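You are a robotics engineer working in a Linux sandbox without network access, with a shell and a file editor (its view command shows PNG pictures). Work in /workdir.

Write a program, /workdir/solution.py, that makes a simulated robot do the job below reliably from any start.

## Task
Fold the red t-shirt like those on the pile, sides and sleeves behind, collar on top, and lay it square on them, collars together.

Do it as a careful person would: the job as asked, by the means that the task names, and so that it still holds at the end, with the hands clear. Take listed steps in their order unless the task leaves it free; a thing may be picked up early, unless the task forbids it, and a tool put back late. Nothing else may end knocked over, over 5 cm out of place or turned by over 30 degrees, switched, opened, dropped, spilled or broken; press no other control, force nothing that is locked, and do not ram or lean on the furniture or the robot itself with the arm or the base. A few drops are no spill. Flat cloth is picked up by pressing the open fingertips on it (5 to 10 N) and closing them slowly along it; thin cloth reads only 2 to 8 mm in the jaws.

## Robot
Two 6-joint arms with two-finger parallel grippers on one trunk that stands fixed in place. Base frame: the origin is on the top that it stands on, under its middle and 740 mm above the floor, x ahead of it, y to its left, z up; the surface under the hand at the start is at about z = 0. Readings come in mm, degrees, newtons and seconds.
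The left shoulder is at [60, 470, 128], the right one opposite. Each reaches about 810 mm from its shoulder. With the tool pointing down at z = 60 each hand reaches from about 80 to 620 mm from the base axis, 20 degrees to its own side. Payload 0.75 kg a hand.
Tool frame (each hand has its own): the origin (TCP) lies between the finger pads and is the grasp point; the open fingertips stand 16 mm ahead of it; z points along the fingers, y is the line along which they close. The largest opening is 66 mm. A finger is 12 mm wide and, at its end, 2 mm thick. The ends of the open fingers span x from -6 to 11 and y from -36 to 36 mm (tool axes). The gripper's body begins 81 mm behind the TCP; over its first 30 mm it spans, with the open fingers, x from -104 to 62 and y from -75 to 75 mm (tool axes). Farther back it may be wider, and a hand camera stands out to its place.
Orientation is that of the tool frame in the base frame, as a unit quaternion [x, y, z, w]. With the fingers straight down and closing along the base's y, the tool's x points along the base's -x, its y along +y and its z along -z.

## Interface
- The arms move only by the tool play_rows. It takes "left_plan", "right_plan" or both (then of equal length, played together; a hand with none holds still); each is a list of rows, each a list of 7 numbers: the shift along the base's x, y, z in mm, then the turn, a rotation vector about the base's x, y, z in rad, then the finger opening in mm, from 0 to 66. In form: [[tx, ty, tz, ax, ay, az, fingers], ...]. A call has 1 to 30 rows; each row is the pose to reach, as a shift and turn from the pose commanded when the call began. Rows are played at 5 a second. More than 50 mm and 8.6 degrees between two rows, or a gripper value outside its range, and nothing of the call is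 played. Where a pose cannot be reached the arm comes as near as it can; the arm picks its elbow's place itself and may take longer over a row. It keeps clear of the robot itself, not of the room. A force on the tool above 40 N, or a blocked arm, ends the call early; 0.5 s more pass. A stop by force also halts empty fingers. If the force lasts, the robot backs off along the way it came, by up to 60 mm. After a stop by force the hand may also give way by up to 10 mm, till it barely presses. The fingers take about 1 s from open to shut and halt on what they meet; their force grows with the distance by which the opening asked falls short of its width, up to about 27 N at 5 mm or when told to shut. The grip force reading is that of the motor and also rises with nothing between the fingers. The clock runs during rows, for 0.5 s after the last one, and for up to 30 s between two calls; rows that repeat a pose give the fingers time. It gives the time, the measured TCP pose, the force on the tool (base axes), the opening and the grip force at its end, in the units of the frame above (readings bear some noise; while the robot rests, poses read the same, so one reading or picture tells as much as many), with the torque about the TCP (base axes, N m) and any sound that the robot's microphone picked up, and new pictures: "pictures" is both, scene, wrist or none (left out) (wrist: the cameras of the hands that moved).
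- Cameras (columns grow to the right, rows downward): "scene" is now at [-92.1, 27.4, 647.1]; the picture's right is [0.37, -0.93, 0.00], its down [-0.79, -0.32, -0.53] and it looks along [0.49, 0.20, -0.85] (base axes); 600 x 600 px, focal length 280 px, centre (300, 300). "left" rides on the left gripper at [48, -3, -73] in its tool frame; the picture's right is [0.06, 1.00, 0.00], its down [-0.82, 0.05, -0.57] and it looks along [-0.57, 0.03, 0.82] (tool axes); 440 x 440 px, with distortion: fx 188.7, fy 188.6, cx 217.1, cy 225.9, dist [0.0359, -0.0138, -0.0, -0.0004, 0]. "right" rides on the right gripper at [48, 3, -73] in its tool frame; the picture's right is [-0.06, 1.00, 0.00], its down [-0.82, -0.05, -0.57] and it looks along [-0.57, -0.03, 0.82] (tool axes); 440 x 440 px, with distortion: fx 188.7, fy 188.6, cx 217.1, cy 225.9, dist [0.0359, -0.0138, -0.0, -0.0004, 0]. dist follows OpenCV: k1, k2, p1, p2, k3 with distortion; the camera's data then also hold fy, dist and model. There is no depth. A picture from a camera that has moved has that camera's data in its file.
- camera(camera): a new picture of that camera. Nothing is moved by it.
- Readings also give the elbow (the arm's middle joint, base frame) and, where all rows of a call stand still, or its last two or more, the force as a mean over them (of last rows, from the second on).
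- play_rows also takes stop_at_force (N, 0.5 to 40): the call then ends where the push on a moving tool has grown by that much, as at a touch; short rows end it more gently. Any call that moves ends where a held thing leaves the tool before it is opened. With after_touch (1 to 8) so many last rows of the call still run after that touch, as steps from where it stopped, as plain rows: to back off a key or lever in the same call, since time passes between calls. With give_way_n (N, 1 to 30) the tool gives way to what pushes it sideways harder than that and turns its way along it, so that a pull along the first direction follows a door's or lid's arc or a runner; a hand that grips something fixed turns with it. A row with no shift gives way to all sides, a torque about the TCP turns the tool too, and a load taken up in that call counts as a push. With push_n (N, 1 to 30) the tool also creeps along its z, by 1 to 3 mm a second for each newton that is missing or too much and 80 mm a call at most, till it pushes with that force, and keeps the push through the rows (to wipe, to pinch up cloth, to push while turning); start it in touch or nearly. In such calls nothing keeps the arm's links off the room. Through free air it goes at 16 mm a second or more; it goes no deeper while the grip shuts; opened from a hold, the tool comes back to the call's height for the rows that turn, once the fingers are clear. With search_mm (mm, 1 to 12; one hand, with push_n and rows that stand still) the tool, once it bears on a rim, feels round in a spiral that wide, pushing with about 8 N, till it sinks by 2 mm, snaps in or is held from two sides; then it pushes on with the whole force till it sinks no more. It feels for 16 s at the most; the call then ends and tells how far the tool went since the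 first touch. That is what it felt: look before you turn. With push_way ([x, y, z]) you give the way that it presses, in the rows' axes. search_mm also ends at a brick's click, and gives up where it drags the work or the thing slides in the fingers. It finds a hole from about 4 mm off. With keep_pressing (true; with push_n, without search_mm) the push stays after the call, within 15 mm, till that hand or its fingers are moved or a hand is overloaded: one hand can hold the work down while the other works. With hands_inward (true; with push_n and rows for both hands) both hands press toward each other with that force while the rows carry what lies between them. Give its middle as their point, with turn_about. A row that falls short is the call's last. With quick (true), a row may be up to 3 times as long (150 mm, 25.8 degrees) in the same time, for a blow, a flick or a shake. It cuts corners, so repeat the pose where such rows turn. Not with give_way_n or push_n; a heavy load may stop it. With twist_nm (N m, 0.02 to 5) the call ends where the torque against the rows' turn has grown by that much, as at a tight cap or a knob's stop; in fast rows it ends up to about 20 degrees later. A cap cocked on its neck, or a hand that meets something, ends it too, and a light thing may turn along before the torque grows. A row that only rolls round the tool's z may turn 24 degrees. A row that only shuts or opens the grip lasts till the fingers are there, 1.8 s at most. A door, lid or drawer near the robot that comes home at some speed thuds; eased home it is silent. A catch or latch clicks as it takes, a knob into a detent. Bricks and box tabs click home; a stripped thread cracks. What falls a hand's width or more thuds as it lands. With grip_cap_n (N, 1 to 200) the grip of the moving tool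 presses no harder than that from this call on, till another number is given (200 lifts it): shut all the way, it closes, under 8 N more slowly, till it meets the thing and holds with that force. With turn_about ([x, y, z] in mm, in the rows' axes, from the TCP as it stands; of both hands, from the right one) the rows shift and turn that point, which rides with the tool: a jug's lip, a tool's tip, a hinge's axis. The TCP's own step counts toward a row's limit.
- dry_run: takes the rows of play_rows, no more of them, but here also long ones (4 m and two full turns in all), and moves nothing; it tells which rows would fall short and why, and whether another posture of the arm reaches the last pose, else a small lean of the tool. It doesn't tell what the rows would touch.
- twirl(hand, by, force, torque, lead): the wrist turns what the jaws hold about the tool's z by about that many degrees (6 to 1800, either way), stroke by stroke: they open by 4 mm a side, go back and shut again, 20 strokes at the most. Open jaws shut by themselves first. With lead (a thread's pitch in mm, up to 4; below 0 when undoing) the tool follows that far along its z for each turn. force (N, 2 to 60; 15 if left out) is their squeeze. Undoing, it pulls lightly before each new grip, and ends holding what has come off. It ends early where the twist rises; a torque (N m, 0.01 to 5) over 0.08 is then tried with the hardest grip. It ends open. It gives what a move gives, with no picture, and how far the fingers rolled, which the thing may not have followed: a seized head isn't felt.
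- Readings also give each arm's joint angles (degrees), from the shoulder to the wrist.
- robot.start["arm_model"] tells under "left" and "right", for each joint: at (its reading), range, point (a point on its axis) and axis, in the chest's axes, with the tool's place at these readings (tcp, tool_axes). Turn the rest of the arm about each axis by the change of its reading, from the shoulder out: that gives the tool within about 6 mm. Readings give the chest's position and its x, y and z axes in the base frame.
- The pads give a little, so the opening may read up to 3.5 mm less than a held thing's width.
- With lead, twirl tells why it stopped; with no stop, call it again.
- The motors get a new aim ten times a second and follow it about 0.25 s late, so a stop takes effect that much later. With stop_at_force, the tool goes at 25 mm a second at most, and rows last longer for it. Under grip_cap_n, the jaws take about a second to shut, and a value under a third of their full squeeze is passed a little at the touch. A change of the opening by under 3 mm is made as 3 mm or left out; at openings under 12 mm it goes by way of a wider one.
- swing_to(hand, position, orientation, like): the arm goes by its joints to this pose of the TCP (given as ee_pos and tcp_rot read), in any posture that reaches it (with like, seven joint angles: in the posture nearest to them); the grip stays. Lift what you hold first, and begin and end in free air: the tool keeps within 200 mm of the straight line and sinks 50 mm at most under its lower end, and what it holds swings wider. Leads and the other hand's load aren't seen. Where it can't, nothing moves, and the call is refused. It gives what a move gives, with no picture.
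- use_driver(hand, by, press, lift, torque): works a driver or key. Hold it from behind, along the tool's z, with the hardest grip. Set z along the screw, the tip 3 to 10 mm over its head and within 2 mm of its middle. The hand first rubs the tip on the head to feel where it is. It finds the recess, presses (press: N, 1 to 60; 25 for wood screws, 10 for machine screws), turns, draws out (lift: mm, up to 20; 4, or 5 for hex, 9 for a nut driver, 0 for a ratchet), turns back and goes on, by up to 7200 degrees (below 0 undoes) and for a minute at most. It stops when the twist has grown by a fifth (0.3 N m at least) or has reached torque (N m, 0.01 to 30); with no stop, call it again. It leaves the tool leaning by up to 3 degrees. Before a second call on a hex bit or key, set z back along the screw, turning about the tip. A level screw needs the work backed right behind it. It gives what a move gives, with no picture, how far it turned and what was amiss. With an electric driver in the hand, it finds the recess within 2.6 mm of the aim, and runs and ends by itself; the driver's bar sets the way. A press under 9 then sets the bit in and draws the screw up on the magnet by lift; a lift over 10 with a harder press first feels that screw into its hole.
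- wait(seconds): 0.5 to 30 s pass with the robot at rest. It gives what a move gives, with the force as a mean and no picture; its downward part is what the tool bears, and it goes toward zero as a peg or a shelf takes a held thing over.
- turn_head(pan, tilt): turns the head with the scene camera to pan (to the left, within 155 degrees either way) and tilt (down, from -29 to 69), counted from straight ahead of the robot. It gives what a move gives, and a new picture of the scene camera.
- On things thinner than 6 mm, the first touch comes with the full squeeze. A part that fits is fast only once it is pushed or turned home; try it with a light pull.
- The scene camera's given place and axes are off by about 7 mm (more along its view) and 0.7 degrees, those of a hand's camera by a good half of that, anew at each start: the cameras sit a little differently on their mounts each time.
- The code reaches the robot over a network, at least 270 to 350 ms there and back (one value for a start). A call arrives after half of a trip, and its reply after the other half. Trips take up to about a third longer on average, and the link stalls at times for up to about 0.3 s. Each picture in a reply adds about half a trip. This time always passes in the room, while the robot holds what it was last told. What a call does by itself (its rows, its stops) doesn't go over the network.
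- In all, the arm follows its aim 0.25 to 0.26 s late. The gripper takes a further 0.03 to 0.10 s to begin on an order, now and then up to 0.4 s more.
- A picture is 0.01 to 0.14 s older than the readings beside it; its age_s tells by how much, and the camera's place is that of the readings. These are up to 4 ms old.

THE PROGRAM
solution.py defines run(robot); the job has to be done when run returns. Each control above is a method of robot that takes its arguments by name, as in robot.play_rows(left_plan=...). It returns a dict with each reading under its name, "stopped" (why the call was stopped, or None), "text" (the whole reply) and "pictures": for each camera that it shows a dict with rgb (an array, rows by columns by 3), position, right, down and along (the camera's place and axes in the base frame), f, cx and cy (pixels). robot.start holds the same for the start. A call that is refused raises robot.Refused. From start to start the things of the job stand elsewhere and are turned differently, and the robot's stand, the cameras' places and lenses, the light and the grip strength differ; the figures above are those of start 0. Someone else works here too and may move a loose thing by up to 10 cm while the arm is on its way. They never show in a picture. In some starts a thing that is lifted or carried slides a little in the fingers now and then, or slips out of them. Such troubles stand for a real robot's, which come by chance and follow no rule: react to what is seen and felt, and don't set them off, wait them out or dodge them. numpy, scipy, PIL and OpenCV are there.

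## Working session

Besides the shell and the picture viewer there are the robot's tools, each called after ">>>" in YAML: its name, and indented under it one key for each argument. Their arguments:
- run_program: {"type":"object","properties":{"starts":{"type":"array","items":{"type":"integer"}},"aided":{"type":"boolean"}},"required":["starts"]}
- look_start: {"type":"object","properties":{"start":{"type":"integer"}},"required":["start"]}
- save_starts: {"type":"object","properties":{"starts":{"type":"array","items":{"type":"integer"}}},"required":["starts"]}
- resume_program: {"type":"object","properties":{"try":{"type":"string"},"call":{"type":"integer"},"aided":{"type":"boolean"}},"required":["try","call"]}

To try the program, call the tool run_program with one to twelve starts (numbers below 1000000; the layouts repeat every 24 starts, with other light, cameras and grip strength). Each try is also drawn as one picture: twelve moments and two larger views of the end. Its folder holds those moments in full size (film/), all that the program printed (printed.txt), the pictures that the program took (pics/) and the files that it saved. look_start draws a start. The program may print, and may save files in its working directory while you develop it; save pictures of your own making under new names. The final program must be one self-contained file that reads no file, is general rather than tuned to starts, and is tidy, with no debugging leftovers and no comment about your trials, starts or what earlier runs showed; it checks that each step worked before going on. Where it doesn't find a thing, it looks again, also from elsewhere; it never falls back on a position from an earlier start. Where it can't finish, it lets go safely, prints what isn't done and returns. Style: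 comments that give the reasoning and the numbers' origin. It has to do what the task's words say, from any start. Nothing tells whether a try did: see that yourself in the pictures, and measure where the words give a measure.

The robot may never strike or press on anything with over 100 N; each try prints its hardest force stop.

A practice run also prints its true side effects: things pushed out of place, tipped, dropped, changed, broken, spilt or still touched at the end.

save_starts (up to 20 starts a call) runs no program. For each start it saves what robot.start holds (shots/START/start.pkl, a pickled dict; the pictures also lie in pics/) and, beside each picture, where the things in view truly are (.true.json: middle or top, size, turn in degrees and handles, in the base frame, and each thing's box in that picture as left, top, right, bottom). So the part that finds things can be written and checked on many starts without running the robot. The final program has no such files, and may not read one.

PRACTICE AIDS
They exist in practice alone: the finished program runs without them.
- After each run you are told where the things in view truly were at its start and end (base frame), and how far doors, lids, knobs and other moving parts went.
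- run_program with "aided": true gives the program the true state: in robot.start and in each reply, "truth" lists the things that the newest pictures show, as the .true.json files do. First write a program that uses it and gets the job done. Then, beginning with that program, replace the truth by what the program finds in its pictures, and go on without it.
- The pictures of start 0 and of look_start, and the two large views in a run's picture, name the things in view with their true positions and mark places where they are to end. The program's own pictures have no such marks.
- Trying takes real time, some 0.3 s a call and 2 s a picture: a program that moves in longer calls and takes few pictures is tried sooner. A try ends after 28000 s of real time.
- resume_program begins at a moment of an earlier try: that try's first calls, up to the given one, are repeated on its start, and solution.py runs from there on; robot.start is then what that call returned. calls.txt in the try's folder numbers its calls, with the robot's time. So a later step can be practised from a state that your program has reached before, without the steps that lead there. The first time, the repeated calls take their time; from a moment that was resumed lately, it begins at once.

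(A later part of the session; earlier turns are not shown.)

>>> run_program:
  starts: [0,1,4,5,7,9,10,13,14,17,20,23]
  aided: true

```text
start 0: the program ran to its end; ended at 165 s after 55 calls; force stops 0; side effects: none; picture: runs/014_start0/film.png
truly, at the start (base frame, mm): red t-shirt middle [222.0, 184.0, 32.0], its own corners (two of the hem, then the upper outer ends) [[177.0, 192.0, 2.0], [220.0, 171.0, 1.0], [262.0, 101.0, 1.0], [225.0, 293.0, 4.0]], the middle of its top edge [276.0, 205.0, 2.0], 21% lying open; softener bottle middle [600.0, -510.0, 125.0], turned -98.0 degrees; laundry soap middle [610.0, -400.0, 18.0], turned -78.0 degrees; folded blue t-shirt middle [255.0, -141.0, 31.0], turned -99.0 degrees; folded green t-shirt middle [252.0, -154.0, 10.0], turned -101.0 degrees
truly, at the end (base frame, mm): red t-shirt middle [254.0, -139.0, 56.0], its own corners (two of the hem, then the upper outer ends) [[349.0, -82.0, 47.0], [324.0, -217.0, 49.0], [325.0, -111.0, 59.0], [277.0, -179.0, 46.0]], the middle of its top edge [374.0, -130.0, 40.0], 29% lying open; folded blue t-shirt middle [255.0, -141.0, 31.0], turned -99.0 degrees; folded green t-shirt middle [252.0, -154.0, 10.0], turned -101.0 degrees; plastic bowl middle [540.0, 650.0, 48.0], turned -90.0 degrees; softener bottle middle [600.0, -510.0, 125.0], turned -98.0 degrees; laundry soap middle [610.0, -400.0, 18.0], turned -78.0 degrees
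done 164.0 0

start 1: the program ran to its end; ended at 262 s after 77 calls; force stops 0; side effects: none; picture: runs/014_start1/film.png
truly, at the start (base frame, mm): red t-shirt middle [90.0, 149.0, 32.0], its own corners (two of the hem, then the upper outer ends) [[44.0, 151.0, 2.0], [90.0, 135.0, 1.0], [141.0, 72.0, 1.0], [78.0, 257.0, 4.0]], the middle of its top edge [140.0, 176.0, 2.0], 21% lying open; softener bottle middle [550.0, -560.0, 125.0], turned -98.0 degrees; laundry soap middle [560.0, -450.0, 18.0], turned -78.0 degrees; plastic bowl middle [490.0, 600.0, 48.0], turned -90.0 degrees; folded blue t-shirt middle [118.0, -197.0, 31.0], turned -79.0 degrees; folded green t-shirt middle [120.0, -199.0, 10.0], turned -82.0 degrees
truly, at the end (base frame, mm): red t-shirt middle [285.0, 96.0, 7.0], its own corners (two of the hem, then the upper outer ends) [[285.0, 30.0, 2.0], [208.0, -113.0, 12.0], [528.0, 18.0, 1.0], [146.0, 321.0, 20.0]], the middle of its top edge [394.0, 245.0, 2.0], 77% lying open; plastic bowl middle [490.0, 600.0, 48.0], turned -90.0 degrees; folded blue t-shirt middle [112.0, -202.0, 31.0], turned -79.0 degrees; folded green t-shirt middle [119.0, -200.0, 10.0], turned -82.0 degrees; softener bottle middle [550.0, -560.0, 125.0], turned -98.0 degrees; laundry soap middle [560.0, -450.0, 18.0], turned -78.0 degrees
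the first side did not come out right; the cloth is not where it was seen; the fingers shut on nothing; NOT DONE

start 4: the program ran to its end; ended at 245 s after 73 calls; force stops 0; side effects: none; picture: runs/014_start4/film.png
truly, at the start (base frame, mm): red t-shirt middle [93.0, 211.0, 32.0], its own corners (two of the hem, then the upper outer ends) [[48.0, 223.0, 2.0], [89.0, 197.0, 1.0], [125.0, 125.0, 1.0], [105.0, 319.0, 4.0]], the middle of its top edge [148.0, 227.0, 2.0], 21% lying open; softener bottle middle [500.0, -510.0, 125.0], turned -98.0 degrees; laundry soap middle [510.0, -400.0, 18.0], turned -78.0 degrees; folded blue t-shirt middle [79.0, -213.0, 31.0], turned -97.0 degrees
truly, at the end (base frame, mm): red t-shirt middle [381.0, 117.0, 13.0], its own corners (two of the hem, then the upper outer ends) [[444.0, 298.0, 11.0], [426.0, 51.0, 12.0], [256.0, -45.0, 21.0], [388.0, 178.0, 5.0]], the middle of its top edge [208.0, 114.0, 2.0], 44% lying open; plastic bowl middle [440.0, 650.0, 48.0], turned -90.0 degrees; softener bottle middle [500.0, -510.0, 125.0], turned -98.0 degrees; folded blue t-shirt middle [79.0, -213.0, 31.0], turned -97.0 degrees; folded green t-shirt middle [76.0, -228.0, 10.0], turned -100.0 degrees; laundry soap middle [510.0, -400.0, 18.0], turned -78.0 degrees
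the cloth is not where it was seen; the fingers shut on nothing; the shirt did not open; NOT DONE

start 5: the program ran to its end; ended at 261 s after 83 calls; force stops 0; side effects: none; picture: runs/014_start5/film.png
truly, at the start (base frame, mm): red t-shirt middle [141.0, 243.0, 32.0], its own corners (two of the hem, then the upper outer ends) [[100.0, 264.0, 2.0], [135.0, 230.0, 1.0], [153.0, 151.0, 1.0], [177.0, 345.0, 4.0]], the middle of its top edge [198.0, 246.0, 2.0], 21% lying open; softener bottle middle [550.0, -460.0, 125.0], turned -98.0 degrees; laundry soap middle [560.0, -350.0, 18.0], turned -78.0 degrees
truly, at the end (base frame, mm): red t-shirt middle [438.0, 181.0, 9.0], its own corners (two of the hem, then the upper outer ends) [[508.0, 421.0, 2.0], [282.0, 314.0, 6.0], [308.0, -12.0, 7.0], [418.0, 160.0, 12.0]], the middle of its top edge [558.0, 17.0, 24.0], 62% lying open; plastic bowl middle [490.0, 700.0, 48.0], turned -90.0 degrees; softener bottle middle [550.0, -460.0, 125.0], turned -98.0 degrees; folded blue t-shirt middle [234.0, -85.0, 31.0], turned -114.0 degrees; laundry soap middle [560.0, -350.0, 18.0], turned -78.0 degrees; folded green t-shirt middle [228.0, -86.0, 10.0], turned -117.0 degrees
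something sticks out of the folded shirt; no corner of the shirt is within reach; no corner of the shirt is within reach; NOT DONE

start 7: the program ran to its end; ended at 353 s after 105 calls; force stops 0; side effects: none; picture: runs/014_start7/film.png
truly, at the start (base frame, mm): red t-shirt middle [105.0, 160.0, 32.0], its own corners (two of the hem, then the upper outer ends) [[58.0, 159.0, 2.0], [105.0, 145.0, 1.0], [158.0, 85.0, 1.0], [87.0, 267.0, 4.0]], the middle of its top edge [153.0, 189.0, 2.0], 21% lying open; softener bottle middle [550.0, -560.0, 125.0], turned -98.0 degrees; laundry soap middle [560.0, -450.0, 18.0], turned -78.0 degrees; plastic bowl middle [490.0, 600.0, 48.0], turned -90.0 degrees
truly, at the end (base frame, mm): red t-shirt middle [262.0, 129.0, 10.0], its own corners (two of the hem, then the upper outer ends) [[339.0, 69.0, 1.0], [205.0, -83.0, 2.0], [443.0, 18.0, 12.0], [203.0, 361.0, 21.0]], the middle of its top edge [215.0, 145.0, 19.0], 42% lying open; plastic bowl middle [490.0, 600.0, 48.0], turned -90.0 degrees; folded blue t-shirt middle [28.0, -253.0, 31.0], turned -88.0 degrees; folded green t-shirt middle [27.0, -260.0, 10.0], turned -90.0 degrees; softener bottle middle [550.0, -560.0, 125.0], turned -98.0 degrees; laundry soap middle [560.0, -450.0, 18.0], turned -78.0 degrees
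the first side is folded askew; the collar did not come to lie open; the collar did not come to lie open; NOT DONE

start 9: the program ran to its end; ended at 280 s after 86 calls; force stops 0; side effects: none; picture: runs/014_start9/film.png
truly, at the start (base frame, mm): red t-shirt middle [22.0, 209.0, 32.0], its own corners (two of the hem, then the upper outer ends) [[-20.0, 227.0, 2.0], [17.0, 196.0, 1.0], [41.0, 119.0, 1.0], [50.0, 314.0, 4.0]], the middle of its top edge [79.0, 216.0, 2.0], 21% lying open; softener bottle middle [500.0, -510.0, 125.0], turned -98.0 degrees; laundry soap middle [510.0, -400.0, 18.0], turned -78.0 degrees; plastic bowl middle [440.0, 650.0, 48.0], turned -90.0 degrees
truly, at the end (base frame, mm): red t-shirt middle [283.0, 153.0, 6.0], its own corners (two of the hem, then the upper outer ends) [[420.0, -49.0, 2.0], [291.0, -61.0, 24.0], [271.0, 284.0, 10.0], [423.0, 254.0, 1.0]], the middle of its top edge [225.0, 341.0, 2.0], 68% lying open; plastic bowl middle [440.0, 650.0, 48.0], turned -90.0 degrees; softener bottle middle [500.0, -510.0, 125.0], turned -98.0 degrees; laundry soap middle [510.0, -400.0, 18.0], turned -78.0 degrees; folded blue t-shirt middle [86.0, -187.0, 31.0], turned -93.0 degrees; folded green t-shirt middle [84.0, -198.0, 10.0], turned -95.0 degrees
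the first side is folded askew; the collar did not come to lie open; the first side is folded askew; NOT DONE

start 10: the program ran to its end; ended at 234 s after 76 calls; force stops 0; side effects: none; picture: runs/014_start10/film.png
truly, at the start (base frame, mm): red t-shirt middle [144.0, 50.0, 32.0], its own corners (two of the hem, then the upper outer ends) [[98.0, 50.0, 2.0], [144.0, 36.0, 1.0], [198.0, -26.0, 1.0], [128.0, 157.0, 4.0]], the middle of its top edge [194.0, 79.0, 2.0], 21% lying open; softener bottle middle [550.0, -560.0, 125.0], turned -98.0 degrees; laundry soap middle [560.0, -450.0, 18.0], turned -78.0 degrees; folded blue t-shirt middle [70.0, -214.0, 31.0], turned -88.0 degrees
truly, at the end (base frame, mm): red t-shirt middle [300.0, 194.0, 29.0], its own corners (two of the hem, then the upper outer ends) [[226.0, 209.0, 10.0], [344.0, 129.0, 1.0], [342.0, 165.0, 1.0], [300.0, 177.0, 36.0]], the middle of its top edge [249.0, 199.0, 7.0], 18% lying open; plastic bowl middle [490.0, 600.0, 48.0], turned -90.0 degrees; folded blue t-shirt middle [70.0, -214.0, 31.0], turned -88.0 degrees; folded green t-shirt middle [70.0, -222.0, 10.0], turned -91.0 degrees; softener bottle middle [550.0, -560.0, 125.0], turned -98.0 degrees; laundry soap middle [560.0, -450.0, 18.0], turned -78.0 degrees
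something sticks out of the folded shirt; no corner of the shirt is within reach; the fingers shut on nothing; NOT DONE

start 13: the program ran to its end; ended at 382 s after 108 calls; force stops 0; side effects: none; picture: runs/014_start13/film.png
truly, at the start (base frame, mm): red t-shirt middle [56.0, 166.0, 32.0], its own corners (two of the hem, then the upper outer ends) [[15.0, 187.0, 2.0], [50.0, 154.0, 1.0], [70.0, 75.0, 1.0], [90.0, 269.0, 4.0]], the middle of its top edge [113.0, 170.0, 2.0], 21% lying open; softener bottle middle [450.0, -560.0, 125.0], turned -98.0 degrees; laundry soap middle [460.0, -450.0, 18.0], turned -78.0 degrees; plastic bowl middle [390.0, 600.0, 48.0], turned -90.0 degrees
truly, at the end (base frame, mm): red t-shirt middle [432.0, 112.0, 11.0], its own corners (two of the hem, then the upper outer ends) [[282.0, 132.0, 2.0], [376.0, -82.0, 3.0], [465.0, -64.0, 6.0], [445.0, 367.0, 1.0]], the middle of its top edge [358.0, 147.0, 10.0], 51% lying open; plastic bowl middle [390.0, 600.0, 48.0], turned -90.0 degrees; softener bottle middle [450.0, -560.0, 125.0], turned -98.0 degrees; laundry soap middle [460.0, -450.0, 18.0], turned -78.0 degrees; folded blue t-shirt middle [64.0, -201.0, 31.0], turned -109.0 degrees; folded green t-shirt middle [59.0, -206.0, 10.0], turned -112.0 degrees
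the first side is folded askew; the first side is folded askew; the shirt did not open; NOT DONE

start 14: the program ran to its end; ended at 171 s after 55 calls; force stops 0; side effects: none; picture: runs/014_start14/film.png
truly, at the start (base frame, mm): red t-shirt middle [110.0, 143.0, 32.0], its own corners (two of the hem, then the upper outer ends) [[65.0, 133.0, 2.0], [113.0, 129.0, 1.0], [178.0, 81.0, 1.0], [71.0, 244.0, 4.0]], the middle of its top edge [152.0, 182.0, 2.0], 21% lying open; softener bottle middle [550.0, -460.0, 125.0], turned -98.0 degrees; laundry soap middle [560.0, -350.0, 18.0], turned -78.0 degrees; folded blue t-shirt middle [185.0, -183.0, 31.0], turned -67.0 degrees; folded green t-shirt middle [187.0, -191.0, 10.0], turned -70.0 degrees; plastic bowl middle [490.0, 700.0, 48.0], turned -90.0 degrees
truly, at the end (base frame, mm): red t-shirt middle [199.0, -184.0, 57.0], its own corners (two of the hem, then the upper outer ends) [[246.0, -80.0, 48.0], [275.0, -240.0, 45.0], [256.0, -135.0, 60.0], [216.0, -167.0, 53.0]], the middle of its top edge [293.0, -133.0, 30.0], 29% lying open; folded blue t-shirt middle [185.0, -183.0, 31.0], turned -67.0 degrees; folded green t-shirt middle [187.0, -191.0, 10.0], turned -70.0 degrees; plastic bowl middle [490.0, 700.0, 48.0], turned -90.0 degrees; softener bottle middle [550.0, -460.0, 125.0], turned -98.0 degrees; laundry soap middle [560.0, -350.0, 18.0], turned -78.0 degrees
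done 169.9 0

start 17: the program ran to its end; ended at 308 s after 91 calls; force stops 0; side effects: none; picture: runs/014_start17/film.png
truly, at the start (base frame, mm): red t-shirt middle [243.0, 183.0, 32.0], its own corners (two of the hem, then the upper outer ends) [[199.0, 169.0, 2.0], [248.0, 169.0, 1.0], [316.0, 126.0, 1.0], [197.0, 281.0, 4.0]], the middle of its top edge [282.0, 225.0, 2.0], 21% lying open; softener bottle middle [600.0, -510.0, 125.0], turned -98.0 degrees; laundry soap middle [610.0, -400.0, 18.0], turned -78.0 degrees; folded blue t-shirt middle [243.0, -93.0, 31.0], turned -113.0 degrees; folded green t-shirt middle [237.0, -95.0, 10.0], turned -115.0 degrees
truly, at the end (base frame, mm): red t-shirt middle [479.0, 181.0, 22.0], its own corners (two of the hem, then the upper outer ends) [[455.0, 216.0, 2.0], [519.0, 366.0, 2.0], [401.0, 116.0, 7.0], [432.0, 141.0, 1.0]], the middle of its top edge [509.0, 7.0, 15.0], 25% lying open; plastic bowl middle [540.0, 650.0, 48.0], turned -90.0 degrees; folded blue t-shirt middle [243.0, -93.0, 31.0], turned -113.0 degrees; softener bottle middle [600.0, -510.0, 125.0], turned -98.0 degrees; folded green t-shirt middle [237.0, -95.0, 10.0], turned -115.0 degrees; laundry soap middle [610.0, -400.0, 18.0], turned -78.0 degrees
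no corner of the shirt is within reach; the first side did not come out right; the shirt did not open; NOT DONE

start 20: the program ran to its end; ended at 175 s after 57 calls; force stops 0; side effects: none; picture: runs/014_start20/film.png
truly, at the start (base frame, mm): red t-shirt middle [12.0, 156.0, 32.0], its own corners (two of the hem, then the upper outer ends) [[-34.0, 153.0, 2.0], [13.0, 142.0, 1.0], [71.0, 85.0, 1.0], [-12.0, 262.0, 4.0]], the middle of its top edge [59.0, 189.0, 2.0], 21% lying open; softener bottle middle [450.0, -560.0, 125.0], turned -98.0 degrees; laundry soap middle [460.0, -450.0, 18.0], turned -78.0 degrees; plastic bowl middle [390.0, 600.0, 48.0], turned -90.0 degrees
truly, at the end (base frame, mm): red t-shirt middle [-16.0, -225.0, 55.0], its own corners (two of the hem, then the upper outer ends) [[99.0, -195.0, 46.0], [63.0, -302.0, 47.0], [49.0, -215.0, 58.0], [-22.0, -265.0, 50.0]], the middle of its top edge [89.0, -251.0, 43.0], 27% lying open; plastic bowl middle [390.0, 600.0, 48.0], turned -90.0 degrees; softener bottle middle [450.0, -560.0, 125.0], turned -98.0 degrees; laundry soap middle [460.0, -450.0, 18.0], turned -78.0 degrees; folded blue t-shirt middle [0.0, -233.0, 31.0], turned -109.0 degrees; folded green t-shirt middle [-5.0, -239.0, 10.0], turned -112.0 degrees
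done 174.0 0

start 23: the program ran to its end; ended at 228 s after 69 calls; force stops 0; side effects: none; picture: runs/014_start23/film.png
truly, at the start (base frame, mm): red t-shirt middle [85.0, 159.0, 32.0], its own corners (two of the hem, then the upper outer ends) [[39.0, 159.0, 2.0], [85.0, 145.0, 1.0], [138.0, 83.0, 1.0], [71.0, 266.0, 4.0]], the middle of its top edge [135.0, 187.0, 2.0], 21% lying open; softener bottle middle [550.0, -560.0, 125.0], turned -98.0 degrees; laundry soap middle [560.0, -450.0, 18.0], turned -78.0 degrees; folded blue t-shirt middle [104.0, -200.0, 31.0], turned -69.0 degrees; folded green t-shirt middle [107.0, -207.0, 10.0], turned -72.0 degrees
truly, at the end (base frame, mm): red t-shirt middle [424.0, 169.0, 10.0], its own corners (two of the hem, then the upper outer ends) [[278.0, -11.0, 3.0], [258.0, 285.0, 2.0], [416.0, 382.0, 8.0], [480.0, -50.0, 5.0]], the middle of its top edge [437.0, 136.0, 6.0], 61% lying open; plastic bowl middle [490.0, 600.0, 48.0], turned -90.0 degrees; folded blue t-shirt middle [104.0, -201.0, 31.0], turned -69.0 degrees; folded green t-shirt middle [106.0, -207.0, 10.0], turned -72.0 degrees; softener bottle middle [550.0, -560.0, 125.0], turned -98.0 degrees; laundry soap middle [560.0, -450.0, 18.0], turned -78.0 degrees
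the first side is folded askew; no corner of the shirt is within reach; the fingers shut on nothing; NOT DONE
```

```bash
cd /workdir; cp -r src dev/src_014; ls; ls src; wc -l src/*; ls runs | tail -30
```

```text
__pycache__
dev
out
pics
runs
shots
solution.py
src
start0
tools
a_head.py
b_motion.py
c_vision.py
d_shapes.py
e_skills.py
f_spread.py
g_fold.py
y_debug.py
z_exp.py
z_probe.py
z_res.py
   46 src/a_head.py
  229 src/b_motion.py
  170 src/c_vision.py
  136 src/d_shapes.py
  231 src/e_skills.py
  183 src/f_spread.py
  247 src/g_fold.py
   66 src/y_debug.py
   24 src/z_exp.py
   28 src/z_probe.py
   21 src/z_res.py
 1381 total
011_start4
011_start6
011_start7
011_start8
011_start9
012_start0
012_start1
012_start10
012_start13
012_start16
012_start17
012_start3
012_start4
012_start6
012_start7
012_start8
012_start9
013_start10
014_start0
014_start1
014_start10
014_start13
014_start14
014_start17
014_start20
014_start23
014_start4
014_start5
014_start7
014_start9
```

```bash
cd /workdir; cat src/a_head.py src/b_motion.py
```

```text
"""Folds the red t-shirt like those on the pile and lays it on them.

Lengths are in mm and angles in degrees, in the base frame unless said otherwise.
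"""
import itertools
import math

import cv2
import numpy as np
from scipy import ndimage, optimize
from scipy.spatial.transform import Rotation

LEFT, RIGHT = HANDS = ('left', 'right')
OTHER = {LEFT: RIGHT, RIGHT: LEFT}
SIDE = {LEFT: 1, RIGHT: -1}


class Setback(Exception):
    """A step did not work, but the shirt can be taken up again."""


def unit(v):
    v = np.asarray(v, float)
    return v / (np.linalg.norm(v) + 1e-9)


def way(angle):
    return np.array([math.cos(math.radians(angle)), math.sin(math.radians(angle))])


def azimuth(v):
    return math.degrees(math.atan2(v[1], v[0]))


def wrap(angle, period=360):
    return (angle + period / 2) % period - period / 2


def dist(a, b):
    return float(np.linalg.norm(np.asarray(a, float)[:2] - np.asarray(b, float)[:2]))


def at(xy, z):
    return np.array([xy[0], xy[1], z], float)


# ---------------------------------------------------------------- arms

SHOULDER = {LEFT: np.array([60., 470, 128]), RIGHT: np.array([60., -470, 128])}
UPPER_ARM, FOREARM, WRIST_TO_TCP = 306, 300, 200   # from robot.start['arm_model']
TCP_TO_TIP = 16
MAX_WRIST_REACH = 586   # leaves the elbow bent by 30 degrees
WRIST_PITCH = 14, 116   # straight, the wrist has to flip; its joint ends at 126
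MAX_ROLL = 168          # the joint ends at 175
DOWN = Rotation.from_quat([0, 1, 0, 0])
# The hand's rail, its block, its camera and its wrist, as [x, y, z, radius] in tool axes.
HAND_BALLS = np.array([[0, 46, -84, 36], [0, -46, -84, 36], [-80, 0, -116, 30], [44, 0, -84, 22],
                       [0, 0, -140, 36], [0, 0, -200, 42]], float)
FOREARM_RADIUS = 30
# The robot's own parts, as dry_run finds them: [radius, height] of an arm's foot and
# shoulder and of the pole's foot; the head's pole leans back.
ARM_FOOT, POLE_FOOT, POLE_RADIUS, POLE_SLOPE = ([100, 95], [65, 180]), [50, 85], 22, -0.18
LEAST_ROOM = 14
WALL_DOUBT = 12   # how much nearer the wall may be than it looks


def bearing(hand, p):
    return azimuth(np.asarray(p)[:2] - SHOULDER[hand][:2])


def radius(hand, p):
    return dist(p, SHOULDER[hand])


def norms(vectors):
    return np.linalg.norm(vectors, axis=-1)


def square_grid(half, step):
    marks = np.arange(-half, half + 1, step)
    return np.stack(np.meshgrid(marks, marks), -1).reshape(-1, 2)


def leaning(lean):
    lean = np.radians(lean)
    return Rotation.from_rotvec(np.stack([lean[..., 1], -lean[..., 0], 0 * lean[..., 0]], -1))


class Pose:
    """A hand's pose. tip is the point between the fingertips; yaw is the heading of the
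    tool's -x, so the jaws close along yaw + 90; lean is how many degrees the fingers
    swing out of the vertical, toward x and y."""

    def __init__(self, hand, tip, yaw, lean=(0, 0), gap=0):
        self.hand, self.tip, self.gap = hand, np.array(tip, float), gap
        self.bearing = bearing(hand, tip)
        self.yaw, self.lean = yaw, np.array(lean, float)

    @classmethod
    def read(cls, hand, reply, gap):
        rotation = Rotation.from_quat(reply[hand + '_tcp_rot'])
        fingers = rotation.apply([0, 0, 1])
        lean = math.degrees(math.acos(np.clip(-fingers[2], -1, 1))) * unit(fingers[:2])
        pose = cls(hand, np.array(reply[hand + '_ee_pos']) + TCP_TO_TIP * fingers, 0, lean, gap)
        heading = azimuth((leaning(lean).inv() * rotation).apply([-1, 0, 0]))
        pose.yaw = pose.bearing + wrap(heading - pose.bearing)
        return pose

    def rotation(self, lean=None):
        return leaning(self.lean if lean is None else lean) * (Rotation.from_rotvec([0, 0, math.radians(self.yaw)]) * DOWN)

    def tcp(self):
        return self.tip - self.rotation().apply([0, 0, TCP_TO_TIP])

    def balls(self, lean=None):
        """The middles of HAND_BALLS, for one lean or for many."""
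        offsets = HAND_BALLS[:, :3] - [0, 0, TCP_TO_TIP]
        return self.tip + np.einsum('...ij,kj->...ki', self.rotation(lean).as_matrix(), offsets)

    def margins(self, leans, wall):
        """For each lean: what the arm has to spare in reach (mm) and wrist angle (degrees),
        and the least gap between the arm and the wall, the table or the robot."""
        balls, shoulder = self.balls(leans), SHOULDER[self.hand]
        wrist = balls[:, -1]
        fingers, span = (self.tip - wrist) / (TCP_TO_TIP + WRIST_TO_TCP), wrist - shoulder
        slope = np.arctan2(norms(span[:, :2]), span[:, 2]) + np.arccos(np.minimum(norms(span) / (UPPER_ARM + FOREARM), 1))
        outward = span[:, :2] / norms(span[:, :2])[:, None]
        forearm, inward = (np.c_[np.sin(a)[:, None] * outward, np.cos(a)] for a in (slope, slope + np.pi / 2))
        pitch = np.degrees(np.arccos(np.clip((forearm * fingers).sum(1), -1, 1)))
        bent = np.degrees(np.arcsin(np.clip((inward * fingers).sum(1), -1, 1)))
        seen_from_tool = self.rotation(leans).inv().apply(forearm)
        turned = self.yaw - self.bearing
        roll = turned + wrap(np.degrees(np.arctan2(-seen_from_tool[:, 1], -seen_from_tool[:, 0])) - turned)
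        spare = np.min([MAX_WRIST_REACH - norms(span), WRIST_PITCH[1] - pitch, bent - WRIST_PITCH[0],
                        MAX_ROLL + 3 - np.abs(roll)], axis=0)

        marks = np.arange(45, FOREARM, 45)
        balls = np.concatenate([balls, wrist[:, None] - marks[:, None] * forearm[:, None]], 1)
        x, y, z = np.moveaxis(balls, -1, 0)
        post = lambda away, size: np.maximum(away - size[0], z - size[1])
        before_pole = x - POLE_SLOPE * z   # an arm must not look for a way round behind it
        gaps = [wall - WALL_DOUBT - x, z - min(self.tip[2], PILE_HEIGHT),
                np.hypot(np.maximum(before_pole, 0), y) + np.minimum(before_pole, 0) * (np.abs(y) < 45) - POLE_RADIUS,
                post(np.hypot(x, y), POLE_FOOT), *(post(norms(balls[..., :2] - shoulder[:2]), size) for size in ARM_FOOT)]
        return spare, (np.min(gaps, axis=0) - np.r_[HAND_BALLS[:, 3], [FOREARM_RADIUS] * len(marks)]).min(1)

    def leaned_clear(self, wall):
        """The same pose, leaning just so much more as it takes to reach and to keep clear."""
        best = self.lean
        for offsets in (np.zeros((1, 2)), square_grid(96, 6), square_grid(5, 1)):
            leans = best + offsets
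            spare, room = self.margins(leans, wall)
            cost = norms(leans - self.lean) + 10 * np.maximum(0, -spare) + 3 * np.maximum(0, LEAST_ROOM - room)
            if cost.min() == 0:
                return self
            best = leans[np.argmin(cost)]
        return Pose(self.hand, self.tip, self.yaw, best, self.gap)

    def gap_to(self, other):
        between = norms(self.balls()[:, None] - other.balls())
        return (between - HAND_BALLS[:, 3] - HAND_BALLS[:, 3:]).min()

    def toward(self, goal, part, swing=False):
        """Part of the way to the goal: straight, or swinging round the arm's foot."""
        mix = lambda a, b: a + part * (b - a)
        tip = mix(self.tip, goal.tip)
        if swing:
            out = mix(radius(self.hand, self.tip), radius(self.hand, goal.tip))
            tip[:2] = SHOULDER[self.hand][:2] + out * way(mix(self.bearing, goal.bearing))
        pose = Pose(self.hand, tip, mix(self.yaw, goal.yaw), mix(self.lean, goal.lean), goal.gap)
        pose.yaw = pose.bearing + np.clip(pose.yaw - pose.bearing, -MAX_ROLL, MAX_ROLL)
        return pose

    def moved(self, by):
        return Pose(self.hand, self.tip + by, self.yaw, self.lean, self.gap)


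def to(tip=None, yaw=None, lean=None, gap=None, by=None):
    """A hand's goal in one leg of a move; what is left out stays as it is. A new tip
    brings the fingers as upright as the arm allows, unless a lean is given."""
    return dict(tip=tip, yaw=yaw, lean=lean, gap=gap, by=by)


class Leg:
    """A stretch of a move: the hands' goals, at what mean speed, in how many rows at least.
    With swing the hands go round the arms' feet; with taut they keep their distance."""

    def __init__(self, goals=None, speed=500, rows=1, ease=False, swing=False, taut=False):
        self.goals, self.speed, self.rows = goals or {}, speed, rows
        self.ease, self.swing, self.taut = ease, swing, taut

    def between(self, start, end, part):
        row = {h: start[h].toward(end[h], part, self.swing) for h in start}
        if self.taut:
            span = lambda poses: poses[LEFT].tip - poses[RIGHT].tip
            length = (1 - part) * np.linalg.norm(span(start)) + part * np.linalg.norm(span(end))
            short = length * unit(span(row)) - span(row)
            row = {h: row[h].moved(SIDE[h] * short / 2) for h in row}
        return row


class Arms:
    """Turns legs into rows. The soft joints rest off their command, so each move is
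    reckoned from the measured pose and the error does not add up."""

    def __init__(self, robot):
        self.robot, self.reply, self.wall = robot, robot.start, 1000
        self.gap = {h: float(np.clip(robot.start[h + '_grip_width'], 0, 66)) for h in HANDS}

    def pose(self, hand):
        return Pose.read(hand, self.reply, self.gap[hand])

    def holds(self, hand):
        """Shut on nothing the jaws read 0.0; on cloth, 1 mm and more."""
        return self.gap[hand] == 0 and 0.3 < self.reply[hand + '_grip_width'] < 25

    def holds_both_plies(self, hand):
        """A pleat of one ply reads about 2 mm, of front and back 3 mm; more in a light grip."""
        return self.reply[hand + '_grip_width'] > (2.65 if self.reply[hand + '_finger_force'] > 12 else 3.25)

    def goal_pose(self, now, goal):
        pick = lambda key, default: default if goal[key] is None else goal[key]
        tip = pick('tip', now.tip + pick('by', 0))
        pose = Pose(now.hand, tip, pick('yaw', now.yaw), pick('lean', now.lean if goal['tip'] is None else (0, 0)),
                    pick('gap', now.gap))
        return pose.toward(pose, 1).leaned_clear(self.wall)

    def leg_rows(self, start, end, leg, quick):
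        max_step, max_turn = (140, 22) if quick else (46, 8)   # a little under the rows' limits

        def steps(a, b):
            turn = lambda h: math.degrees((b[h].rotation() * a[h].rotation().inv()).magnitude())
            return math.ceil(max(max(np.linalg.norm(b[h].tcp() - a[h].tcp()) / max_step, turn(h) / max_turn,
                                     abs(b[h].yaw - a[h].yaw) / max_turn, 1) for h in a))
        length = max(np.linalg.norm(end[h].tip - start[h].tip) for h in start)
        parts = np.linspace(0, 1, 1 + max(leg.rows, math.ceil(5 * length / leg.speed), steps(start, end)))[1:]
        rows = [start]
        for part in (1 - np.cos(np.pi * parts)) / 2 if leg.ease else parts:
            last, row = rows[-1], {h: p.leaned_clear(self.wall) for h, p in leg.between(start, end, part).items()}
            count = steps(last, row)
            rows += [{h: last[h].toward(row[h], k / count) for h in row} for k in range(1, count + 1)]
        return rows[1:]

    def move(self, *legs, pictures=None, **options):
        """Plays the legs; tells whether they were played to the end."""
        quick = not options
        hands = [h for h in HANDS if any(h in leg.goals for leg in legs)]
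        now, rows = {h: self.pose(h) for h in hands}, []
        anchor = now
        for leg in legs:
            end = {h: self.goal_pose(now[h], leg.goals.get(h, to())) for h in hands}
            rows += self.leg_rows(now, end, leg, quick)
            now = end
        while rows:
            played, rows = rows[:30], rows[30:]
            call = {h + '_plan': [[float(v) for v in (*(row[h].tcp() - anchor[h].tcp()),
                                                      *(row[h].rotation() * anchor[h].rotation().inv()).as_rotvec(),
                                                      row[h].gap)] for row in played] for h in hands}
            if quick:
                call['quick'] = True
            if pictures and not rows:
                call['pictures'] = pictures
            try:
                self.reply = self.robot.play_rows(**call, **options)
            except self.robot.Refused:
                log('REFUSED')
                return False
            anchor = played[-1]
            self.gap.update({h: anchor[h].gap for h in hands})
            if self.reply['stopped'] or 'out of reach' in self.reply['text']:
                log('stopped', self.reply['stopped'], [l for l in self.reply['text'].split('\n') if 'reach' in l or 'stop' in l])
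                return False
        return True
```

```bash
cd /workdir; cat src/c_vision.py src/d_shapes.py
```

```text
# ---------------------------------------------------------------- pictures

# Pictures are laid flat on a grid over the table: ahead is up, left is left.
CELL = 2.0
GRID_X, GRID_Y = np.meshgrid(np.arange(720, -220, -CELL), np.arange(780, -480, -CELL), indexing='ij')
GRID = np.stack([GRID_X, GRID_Y], -1)


def to_cell(p):
    """[x, y] to [column, row]."""
    return (GRID[0, 0] - np.asarray(p, float)[..., :2])[..., ::-1] / CELL


def from_cell(c):
    return GRID[0, 0] - CELL * np.asarray(c, float)[..., ::-1]


def sample(grid, p):
    cell = to_cell(p)
    return ndimage.map_coordinates(grid, [cell[..., 1], cell[..., 0]], order=1, mode='nearest', output=np.float32)


def disc(size):
    return cv2.getStructuringElement(cv2.MORPH_ELLIPSE, (int(size) | 1,) * 2)


def morph(mask, operation, mm):
    return cv2.morphologyEx(mask.astype(np.uint8), operation, disc(mm / CELL)) > 0


def depth_inside(mask):
    """Signed distance to the mask's edge, positive inside."""
    measure = lambda m: cv2.distanceTransform(m.astype(np.uint8), cv2.DIST_L2, 5)
    return CELL * np.where(mask, measure(mask) - 0.5, 0.5 - measure(~mask))


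def paint(polygon):
    mask = np.zeros(GRID_X.shape, np.uint8)
    cv2.fillPoly(mask, [np.round(16 * to_cell(polygon)).astype(np.int32)], 1, shift=4)
    return mask > 0


def blobs(mask, least_area=0):
    """The mask's connected parts, largest first."""
    _, labels, stats, _ = cv2.connectedComponentsWithStats(mask.astype(np.uint8))
    order = 1 + np.argsort(-stats[1:, cv2.CC_STAT_AREA])
    return [labels == k for k in order if stats[k, cv2.CC_STAT_AREA] * CELL ** 2 >= least_area]


def project(camera, points):
    """Pixels of points, and how far before the lens these lie."""
    ray = points - np.asarray(camera['position'], float)
    depth = ray @ np.asarray(camera['along'], float)
    xy = np.stack([ray @ np.asarray(camera[k], float) for k in ('right', 'down')], -1)
    xy /= np.maximum(depth, 1e-3)[..., None]
    if camera.get('dist') is not None:
        r2 = np.minimum((xy ** 2).sum(-1), 2.5)
        xy *= (1 + camera['dist'][0] * r2 + camera['dist'][1] * r2 ** 2)[..., None]
    return camera['f'] * xy + [camera['cx'], camera['cy']], depth


class View:
    """A picture as if all in it lay at one height, sorted by colour."""

    def __init__(self, camera, height=3.0, table=None):
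        self.camera, self.table = camera, table
        pixel, depth = project(camera, np.dstack([GRID, np.full(GRID_X.shape, height)]))
        rows, columns = camera['rgb'].shape[:2]
        self.seen = (depth > 20) & (pixel > 1).all(-1) & (pixel < [columns - 2, rows - 2]).all(-1)
        pixel = np.clip(pixel, -9, 9999).astype(np.float32)
        rgb = cv2.GaussianBlur(camera['rgb'], (0, 0), 0.6)
        rgb = cv2.remap(rgb, pixel[..., 0], pixel[..., 1], cv2.INTER_LINEAR).astype(np.float32) + 3
        on_table = self.seen & (table.mask if table else (np.abs(GRID_X - 220) < 250) & (np.abs(GRID_Y) < 400))
        self.rgb = rgb / self.white(rgb[on_table])
        red, green, blue = np.moveaxis(self.rgb, -1, 0)
        self.bright = self.rgb.max(-1)
        self.vivid = 1 - self.rgb.min(-1) / self.bright
        # The shirt's red is 0.6 short of green and blue; half of that marks its edge.
        warm = self.seen & (blue < 0.69 * red) & (self.bright > 0.12)
        self.red = warm & (green < 0.69 * red)
        self.yellow = warm & ~self.red & (blue < 0.72 * green) & (green < 1.05 * red) & (self.bright > 0.4)
        self.cloth = self.find_cloth(table.mask) if table else None
        # The black arms may hide cloth; the thin shadow round the cloth does not.
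        dark = morph((self.bright < 0.42) & (self.vivid < 0.45) & ~warm, cv2.MORPH_OPEN, 14)
        self.known = self.seen & ~morph(dark, cv2.MORPH_DILATE, 10)

    @staticmethod
    def white(colours):
        """The bare table's colour, which takes out the light's and the camera's cast."""
        pale = colours[colours.min(-1) > 0.62 * colours.max(-1)]
        if len(pale) < 200:
            return np.full(3, 200, np.float32)
        level = pale.mean(-1)
        return np.median(pale[level >= 0.75 * np.percentile(level, 90)], axis=0)

    def find_cloth(self, table):
        both = morph((self.red | self.yellow) & table, cv2.MORPH_CLOSE, 6)
        cloth = np.zeros_like(both)
        for blob in blobs(both, 150):
            if (blob & self.red).sum() > 0.3 * blob.sum():   # the print is yellow, but so is the soap
                cloth |= blob
        for hole in blobs(ndimage.binary_fill_holes(cloth) & ~cloth):
            if hole.sum() * CELL ** 2 < 1500:
                cloth |= hole
        return cloth


class Table:
    """The table's near and far edges, which run along y; the wall stands at the far one."""

    def __init__(self, view):
        columns = (GRID_Y[0] > -200) & (GRID_Y[0] < 420)
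        xs = GRID_X[:, 0]
        pale = np.where(view.seen & (view.vivid < 0.25), view.bright, 0)[:, columns]
        level = np.percentile(pale, 75, axis=1)
        far = np.median(np.where(view.seen, view.rgb[..., 2], 0)[:, columns], axis=1)
        step = np.roll(far, -3) - np.roll(far, 3)
        self.far = float(xs[np.argmax(np.where((xs > 420) & (xs < 708), step, -1))])
        bare = xs[(xs < 0) & (level < 0.45)]
        self.near = float(bare.max() if len(bare) else xs.min())
        self.mask = (GRID_X > self.near + 8) & (GRID_X < self.far + 25)


def outline(mask):
    """The edge of the mask's largest part, as points 2 mm apart, anticlockwise."""
    contours = cv2.findContours(mask.astype(np.uint8), cv2.RETR_EXTERNAL, cv2.CHAIN_APPROX_NONE)[0]
    if not contours:
        return np.zeros((0, 2))
    points = from_cell(max(contours, key=cv2.contourArea)[:, 0])
    points = ndimage.gaussian_filter1d(points, 1.0, axis=0, mode='wrap')
    if cv2.contourArea(points.astype(np.float32), oriented=True) < 0:
        points = points[::-1]
    return resample(np.vstack([points, points[:1]]), 2)


def resample(line, step):
    line = np.asarray(line, float)
    run = np.r_[0, np.cumsum(np.linalg.norm(np.diff(line, axis=0), axis=1))]
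    marks = np.arange(0, run[-1], step)
    return np.stack([np.interp(marks, run, line[:, k]) for k in (0, 1)], -1)


class Corner:
    def __init__(self, point, inward, bend=90, sides=(0, 0)):
        self.point, self.inward, self.bend, self.sides = point, inward, bend, sides


def corners(view, span=20, least_bend=40):
    """Where the cloth's edge bends outward, with the lengths of straight edge to each side."""
    edge = outline(view.cloth)
    k = span // 2
    if len(edge) < 6 * k:
        return []
    back, ahead = edge - np.roll(edge, k, 0), np.roll(edge, -k, 0) - edge
    bend = np.degrees(np.arctan2(back[:, 0] * ahead[:, 1] - back[:, 1] * ahead[:, 0], (back * ahead).sum(1)))
    clear = ndimage.minimum_filter1d(sample(view.known, edge) > 0.5, k + 1, mode='wrap')
    peaks = (bend == ndimage.maximum_filter1d(bend, 2 * k + 1, mode='wrap')) & (bend > least_bend) & clear

    def straight(i, sense):
        side = edge[(i + sense * np.arange(2, 100)) % len(edge)]
        for n in range(6, len(side)):
            along = unit(side[n] - side[0])
            if np.abs((side[:n] - side[0]) @ [-along[1], along[0]]).max() > 4 + 0.06 * n:
                break
        return 2 * n

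    return [Corner(edge[i], unit(unit(ahead[i]) - unit(back[i])), bend[i], (straight(i, -1), straight(i, 1)))
            for i in np.flatnonzero(peaks)]


# ---------------------------------------------------------------- shapes

# The flat shirt, measured in pictures: [down from the neck's corners, across from the middle].
NECK, SHOULDER_SEAM, SLEEVE_TIP, CUFF_END, ARMPIT, HEM_CORNER = (
    np.array(p, float) for p in ([0, 53], [44, 137], [111, 247], [196, 195], [185, 163], [437, 155]))
PRINT = np.array([114., 0])   # the yellow sun on the chest
LENGTH = HEM_CORNER[0]
MIRROR = np.array([1, -1])
COLLAR = [[12, 0], [9, 30], NECK, [11, 64]]


def both_sides(half):
    """A symmetric outline, anticlockwise, from its half that starts at the neck's middle."""
    half = np.array(half, float)
    return np.vstack([half[::-1], half[1:] * MIRROR])


SHIRT = both_sides([*COLLAR, SHOULDER_SEAM, SLEEVE_TIP, CUFF_END, ARMPIT, HEM_CORNER, [LENGTH + 3, 0]])
SHIRT_TOP = np.array([(SLEEVE_TIP + 2 * CUFF_END) / 3, SLEEVE_TIP, SHOULDER_SEAM, *COLLAR[::-1], *MIRROR * np.array(COLLAR[1:])])
# The side folds run from 90 mm at the shoulders, the pile's half width, to 78 mm at the hem:
# so the hem hides under the top half, and its flaps are wide enough not to spring open.
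SHOULDER_CREASE, HEM_CREASE = 90, 78
# The lower body, seen from the middle of the hem.
SHIRT_HEM = both_sides([[0, 0], [3, 155], [130, 159]])
# Collar, open side and hem of a shirt whose other side is folded in.
OPEN_SIDE = np.array([[LENGTH + 2, -45], [LENGTH + 3, 0], HEM_CORNER, ARMPIT, CUFF_END, SLEEVE_TIP, SHOULDER_SEAM,
                      *COLLAR[::-1], [9, -30], [2, -46]], float)
ONE_SIDE_IN = np.vstack([OPEN_SIDE, [[24, -SHOULDER_CREASE], [LENGTH, -HEM_CREASE], OPEN_SIDE[0]]])
STRIP = both_sides([*COLLAR, [20, 86], [28, SHOULDER_CREASE], [LENGTH - 2, HEM_CREASE], [LENGTH, 0]])
FOLDED_LENGTH, FOLDED_WIDTH = 217, 178
FOLDED = both_sides([*COLLAR, [18, 84], [28, 89], [205, 86], [214, 74], [FOLDED_LENGTH, 0]])


class Frame:
    """Where a shape lies: the middle between the neck's corners, and the way to the hem."""

    def __init__(self, origin, angle):
        self.origin, self.angle = np.array(origin, float), wrap(angle)
        self.axes = np.array([way(angle), way(angle + 90)])

    def place(self, p):
        return self.origin + np.asarray(p, float) @ self.axes

    def local(self, p):
        return (np.asarray(p, float)[..., :2] - self.origin) @ self.axes.T


class Matcher:
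    """Fits an outline to the edge of a mask; hidden stretches count as half right."""
    FAR = 12.0

    def __init__(self, mask, known, shape):
        self.depth, self.known, self.mask = depth_inside(mask), known.astype(np.float32), mask
        self.points = resample(shape, 8)
        along = np.gradient(self.points, axis=0)
        self.inward = along[:, ::-1] * [-1, 1] / np.linalg.norm(along, axis=1)[:, None]

    def errors(self, frame):
        points, inner = frame.place(self.points), frame.place(self.points + 10 * self.inward)
        error = np.maximum(np.abs(sample(self.depth, points)), 6 - sample(self.depth, inner))
        return np.minimum(error, self.FAR), sample(self.known, points) > 0.5

    def cost(self, frame):
        error, seen = self.errors(frame)
        return float(np.where(seen, error, self.FAR / 2).mean())

    def polish(self, frame):
        middle = self.points.mean(0)
        pivot = frame.place(middle)

        def moved(x):
            turned = Frame(pivot + x[:2], frame.angle + x[2] / 2.5)
            return Frame(turned.place(-middle), turned.angle)
        best = optimize.minimize(lambda x: self.cost(moved(x)), np.zeros(3), method='Nelder-Mead',
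                                 options=dict(initial_simplex=np.vstack([np.zeros(3), 9 * np.eye(3)]) - 2,
                                              xatol=0.3, fatol=0.01, maxfev=150))
        return moved(best.x)

    def search(self):
        """Tries the shape's origin at each place of the edge and polishes the likeliest."""
        edge = outline(self.mask)
        if len(edge) < 100:
            return None
        across = np.roll(edge, 30, 0) - np.roll(edge, -30, 0)
        sunk = self.points[np.argmin(np.abs(self.points[:, 1]) + self.points[:, 0]), 0]
        guesses = [Frame(edge[i] - sunk * way(azimuth(across[i]) - 90), azimuth(across[i]) - 90 + turn)
                   for i in range(0, len(edge), 4) for turn in (-9, 0, 9)]
        return min((self.polish(f) for f in sorted(guesses, key=self.cost)[:8]), key=self.cost)


def extent(mask, frame, axis, marks):
    """From where to where the mask reaches along one of the frame's axes, at marks on the other."""
    run = np.arange(-300, 520, 1.0)
    points = np.stack(np.broadcast_arrays(run, np.array(marks, float)[:, None])[::1 - 2 * axis], -1)
    inside = sample(mask, frame.place(points)) > 0.5
    return np.array([run[row][[0, -1]] if row.any() else [np.nan] * 2 for row in inside])


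PILE_HEIGHT = 40   # two folded shirts


def find_pile(camera, table, max_error):
    """The frame of the pile's top shirt, or None."""
    view = View(camera, PILE_HEIGHT, table)
    red, green, blue = np.moveaxis(view.rgb, -1, 0)
    mask = table.mask & view.seen & (blue > 1.5 * red) & (blue > 1.12 * green) & (view.bright > 0.2)
    fits = []
    for blob in blobs(morph(mask, cv2.MORPH_CLOSE, 8), 15000):
        hidden = ~view.known | morph(view.cloth, cv2.MORPH_DILATE, 10)
        matcher = Matcher(blob, ~hidden | morph(blob, cv2.MORPH_ERODE, 10), FOLDED)
        frame = matcher.search()
        if frame:
            fits.append((matcher.cost(frame), frame))
    error, frame = min(fits, key=lambda fit: fit[0], default=(Matcher.FAR, None))
    return frame if error < max_error else None


def register(scene, close, spot, guess, width=45, reach=44):
    """By how much the cloth round spot lies shifted in a hand's view, or None."""
    signed = lambda view: np.where(view.cloth, 1, np.where(view.known, -1, 0)).astype(np.float32)
    half, slack = int(2.2 * width / CELL), int(reach / CELL)
    cut = lambda grid, p, n: cv2.getRectSubPix(grid, (2 * n + 1,) * 2, tuple(float(v) for v in to_cell(p)))
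    bell = np.exp(-(np.arange(-half, half + 1) * CELL / width) ** 2 / 2)
    weight = np.outer(bell, bell).astype(np.float32)
    patch, field = cut(signed(scene), spot, half) * weight, cut(signed(close), spot + guess, half + slack)
    overlap = cv2.matchTemplate(np.abs(field), np.abs(patch), cv2.TM_CCORR)
    agree = cv2.matchTemplate(field, patch, cv2.TM_CCORR) / np.maximum(overlap, 0.15 * weight.sum())
    steps = np.arange(-slack, slack + 1) * CELL
    # Along a straight edge nothing tells; there the guess holds.
    score = agree - 0.05 * (steps[:, None] ** 2 + steps[None] ** 2) / 30 ** 2
    row, column = np.unravel_index(np.argmax(score), score.shape)
    if agree[row, column] < 0.7:
        return None
    return guess - np.array([steps[row], steps[column]])
```

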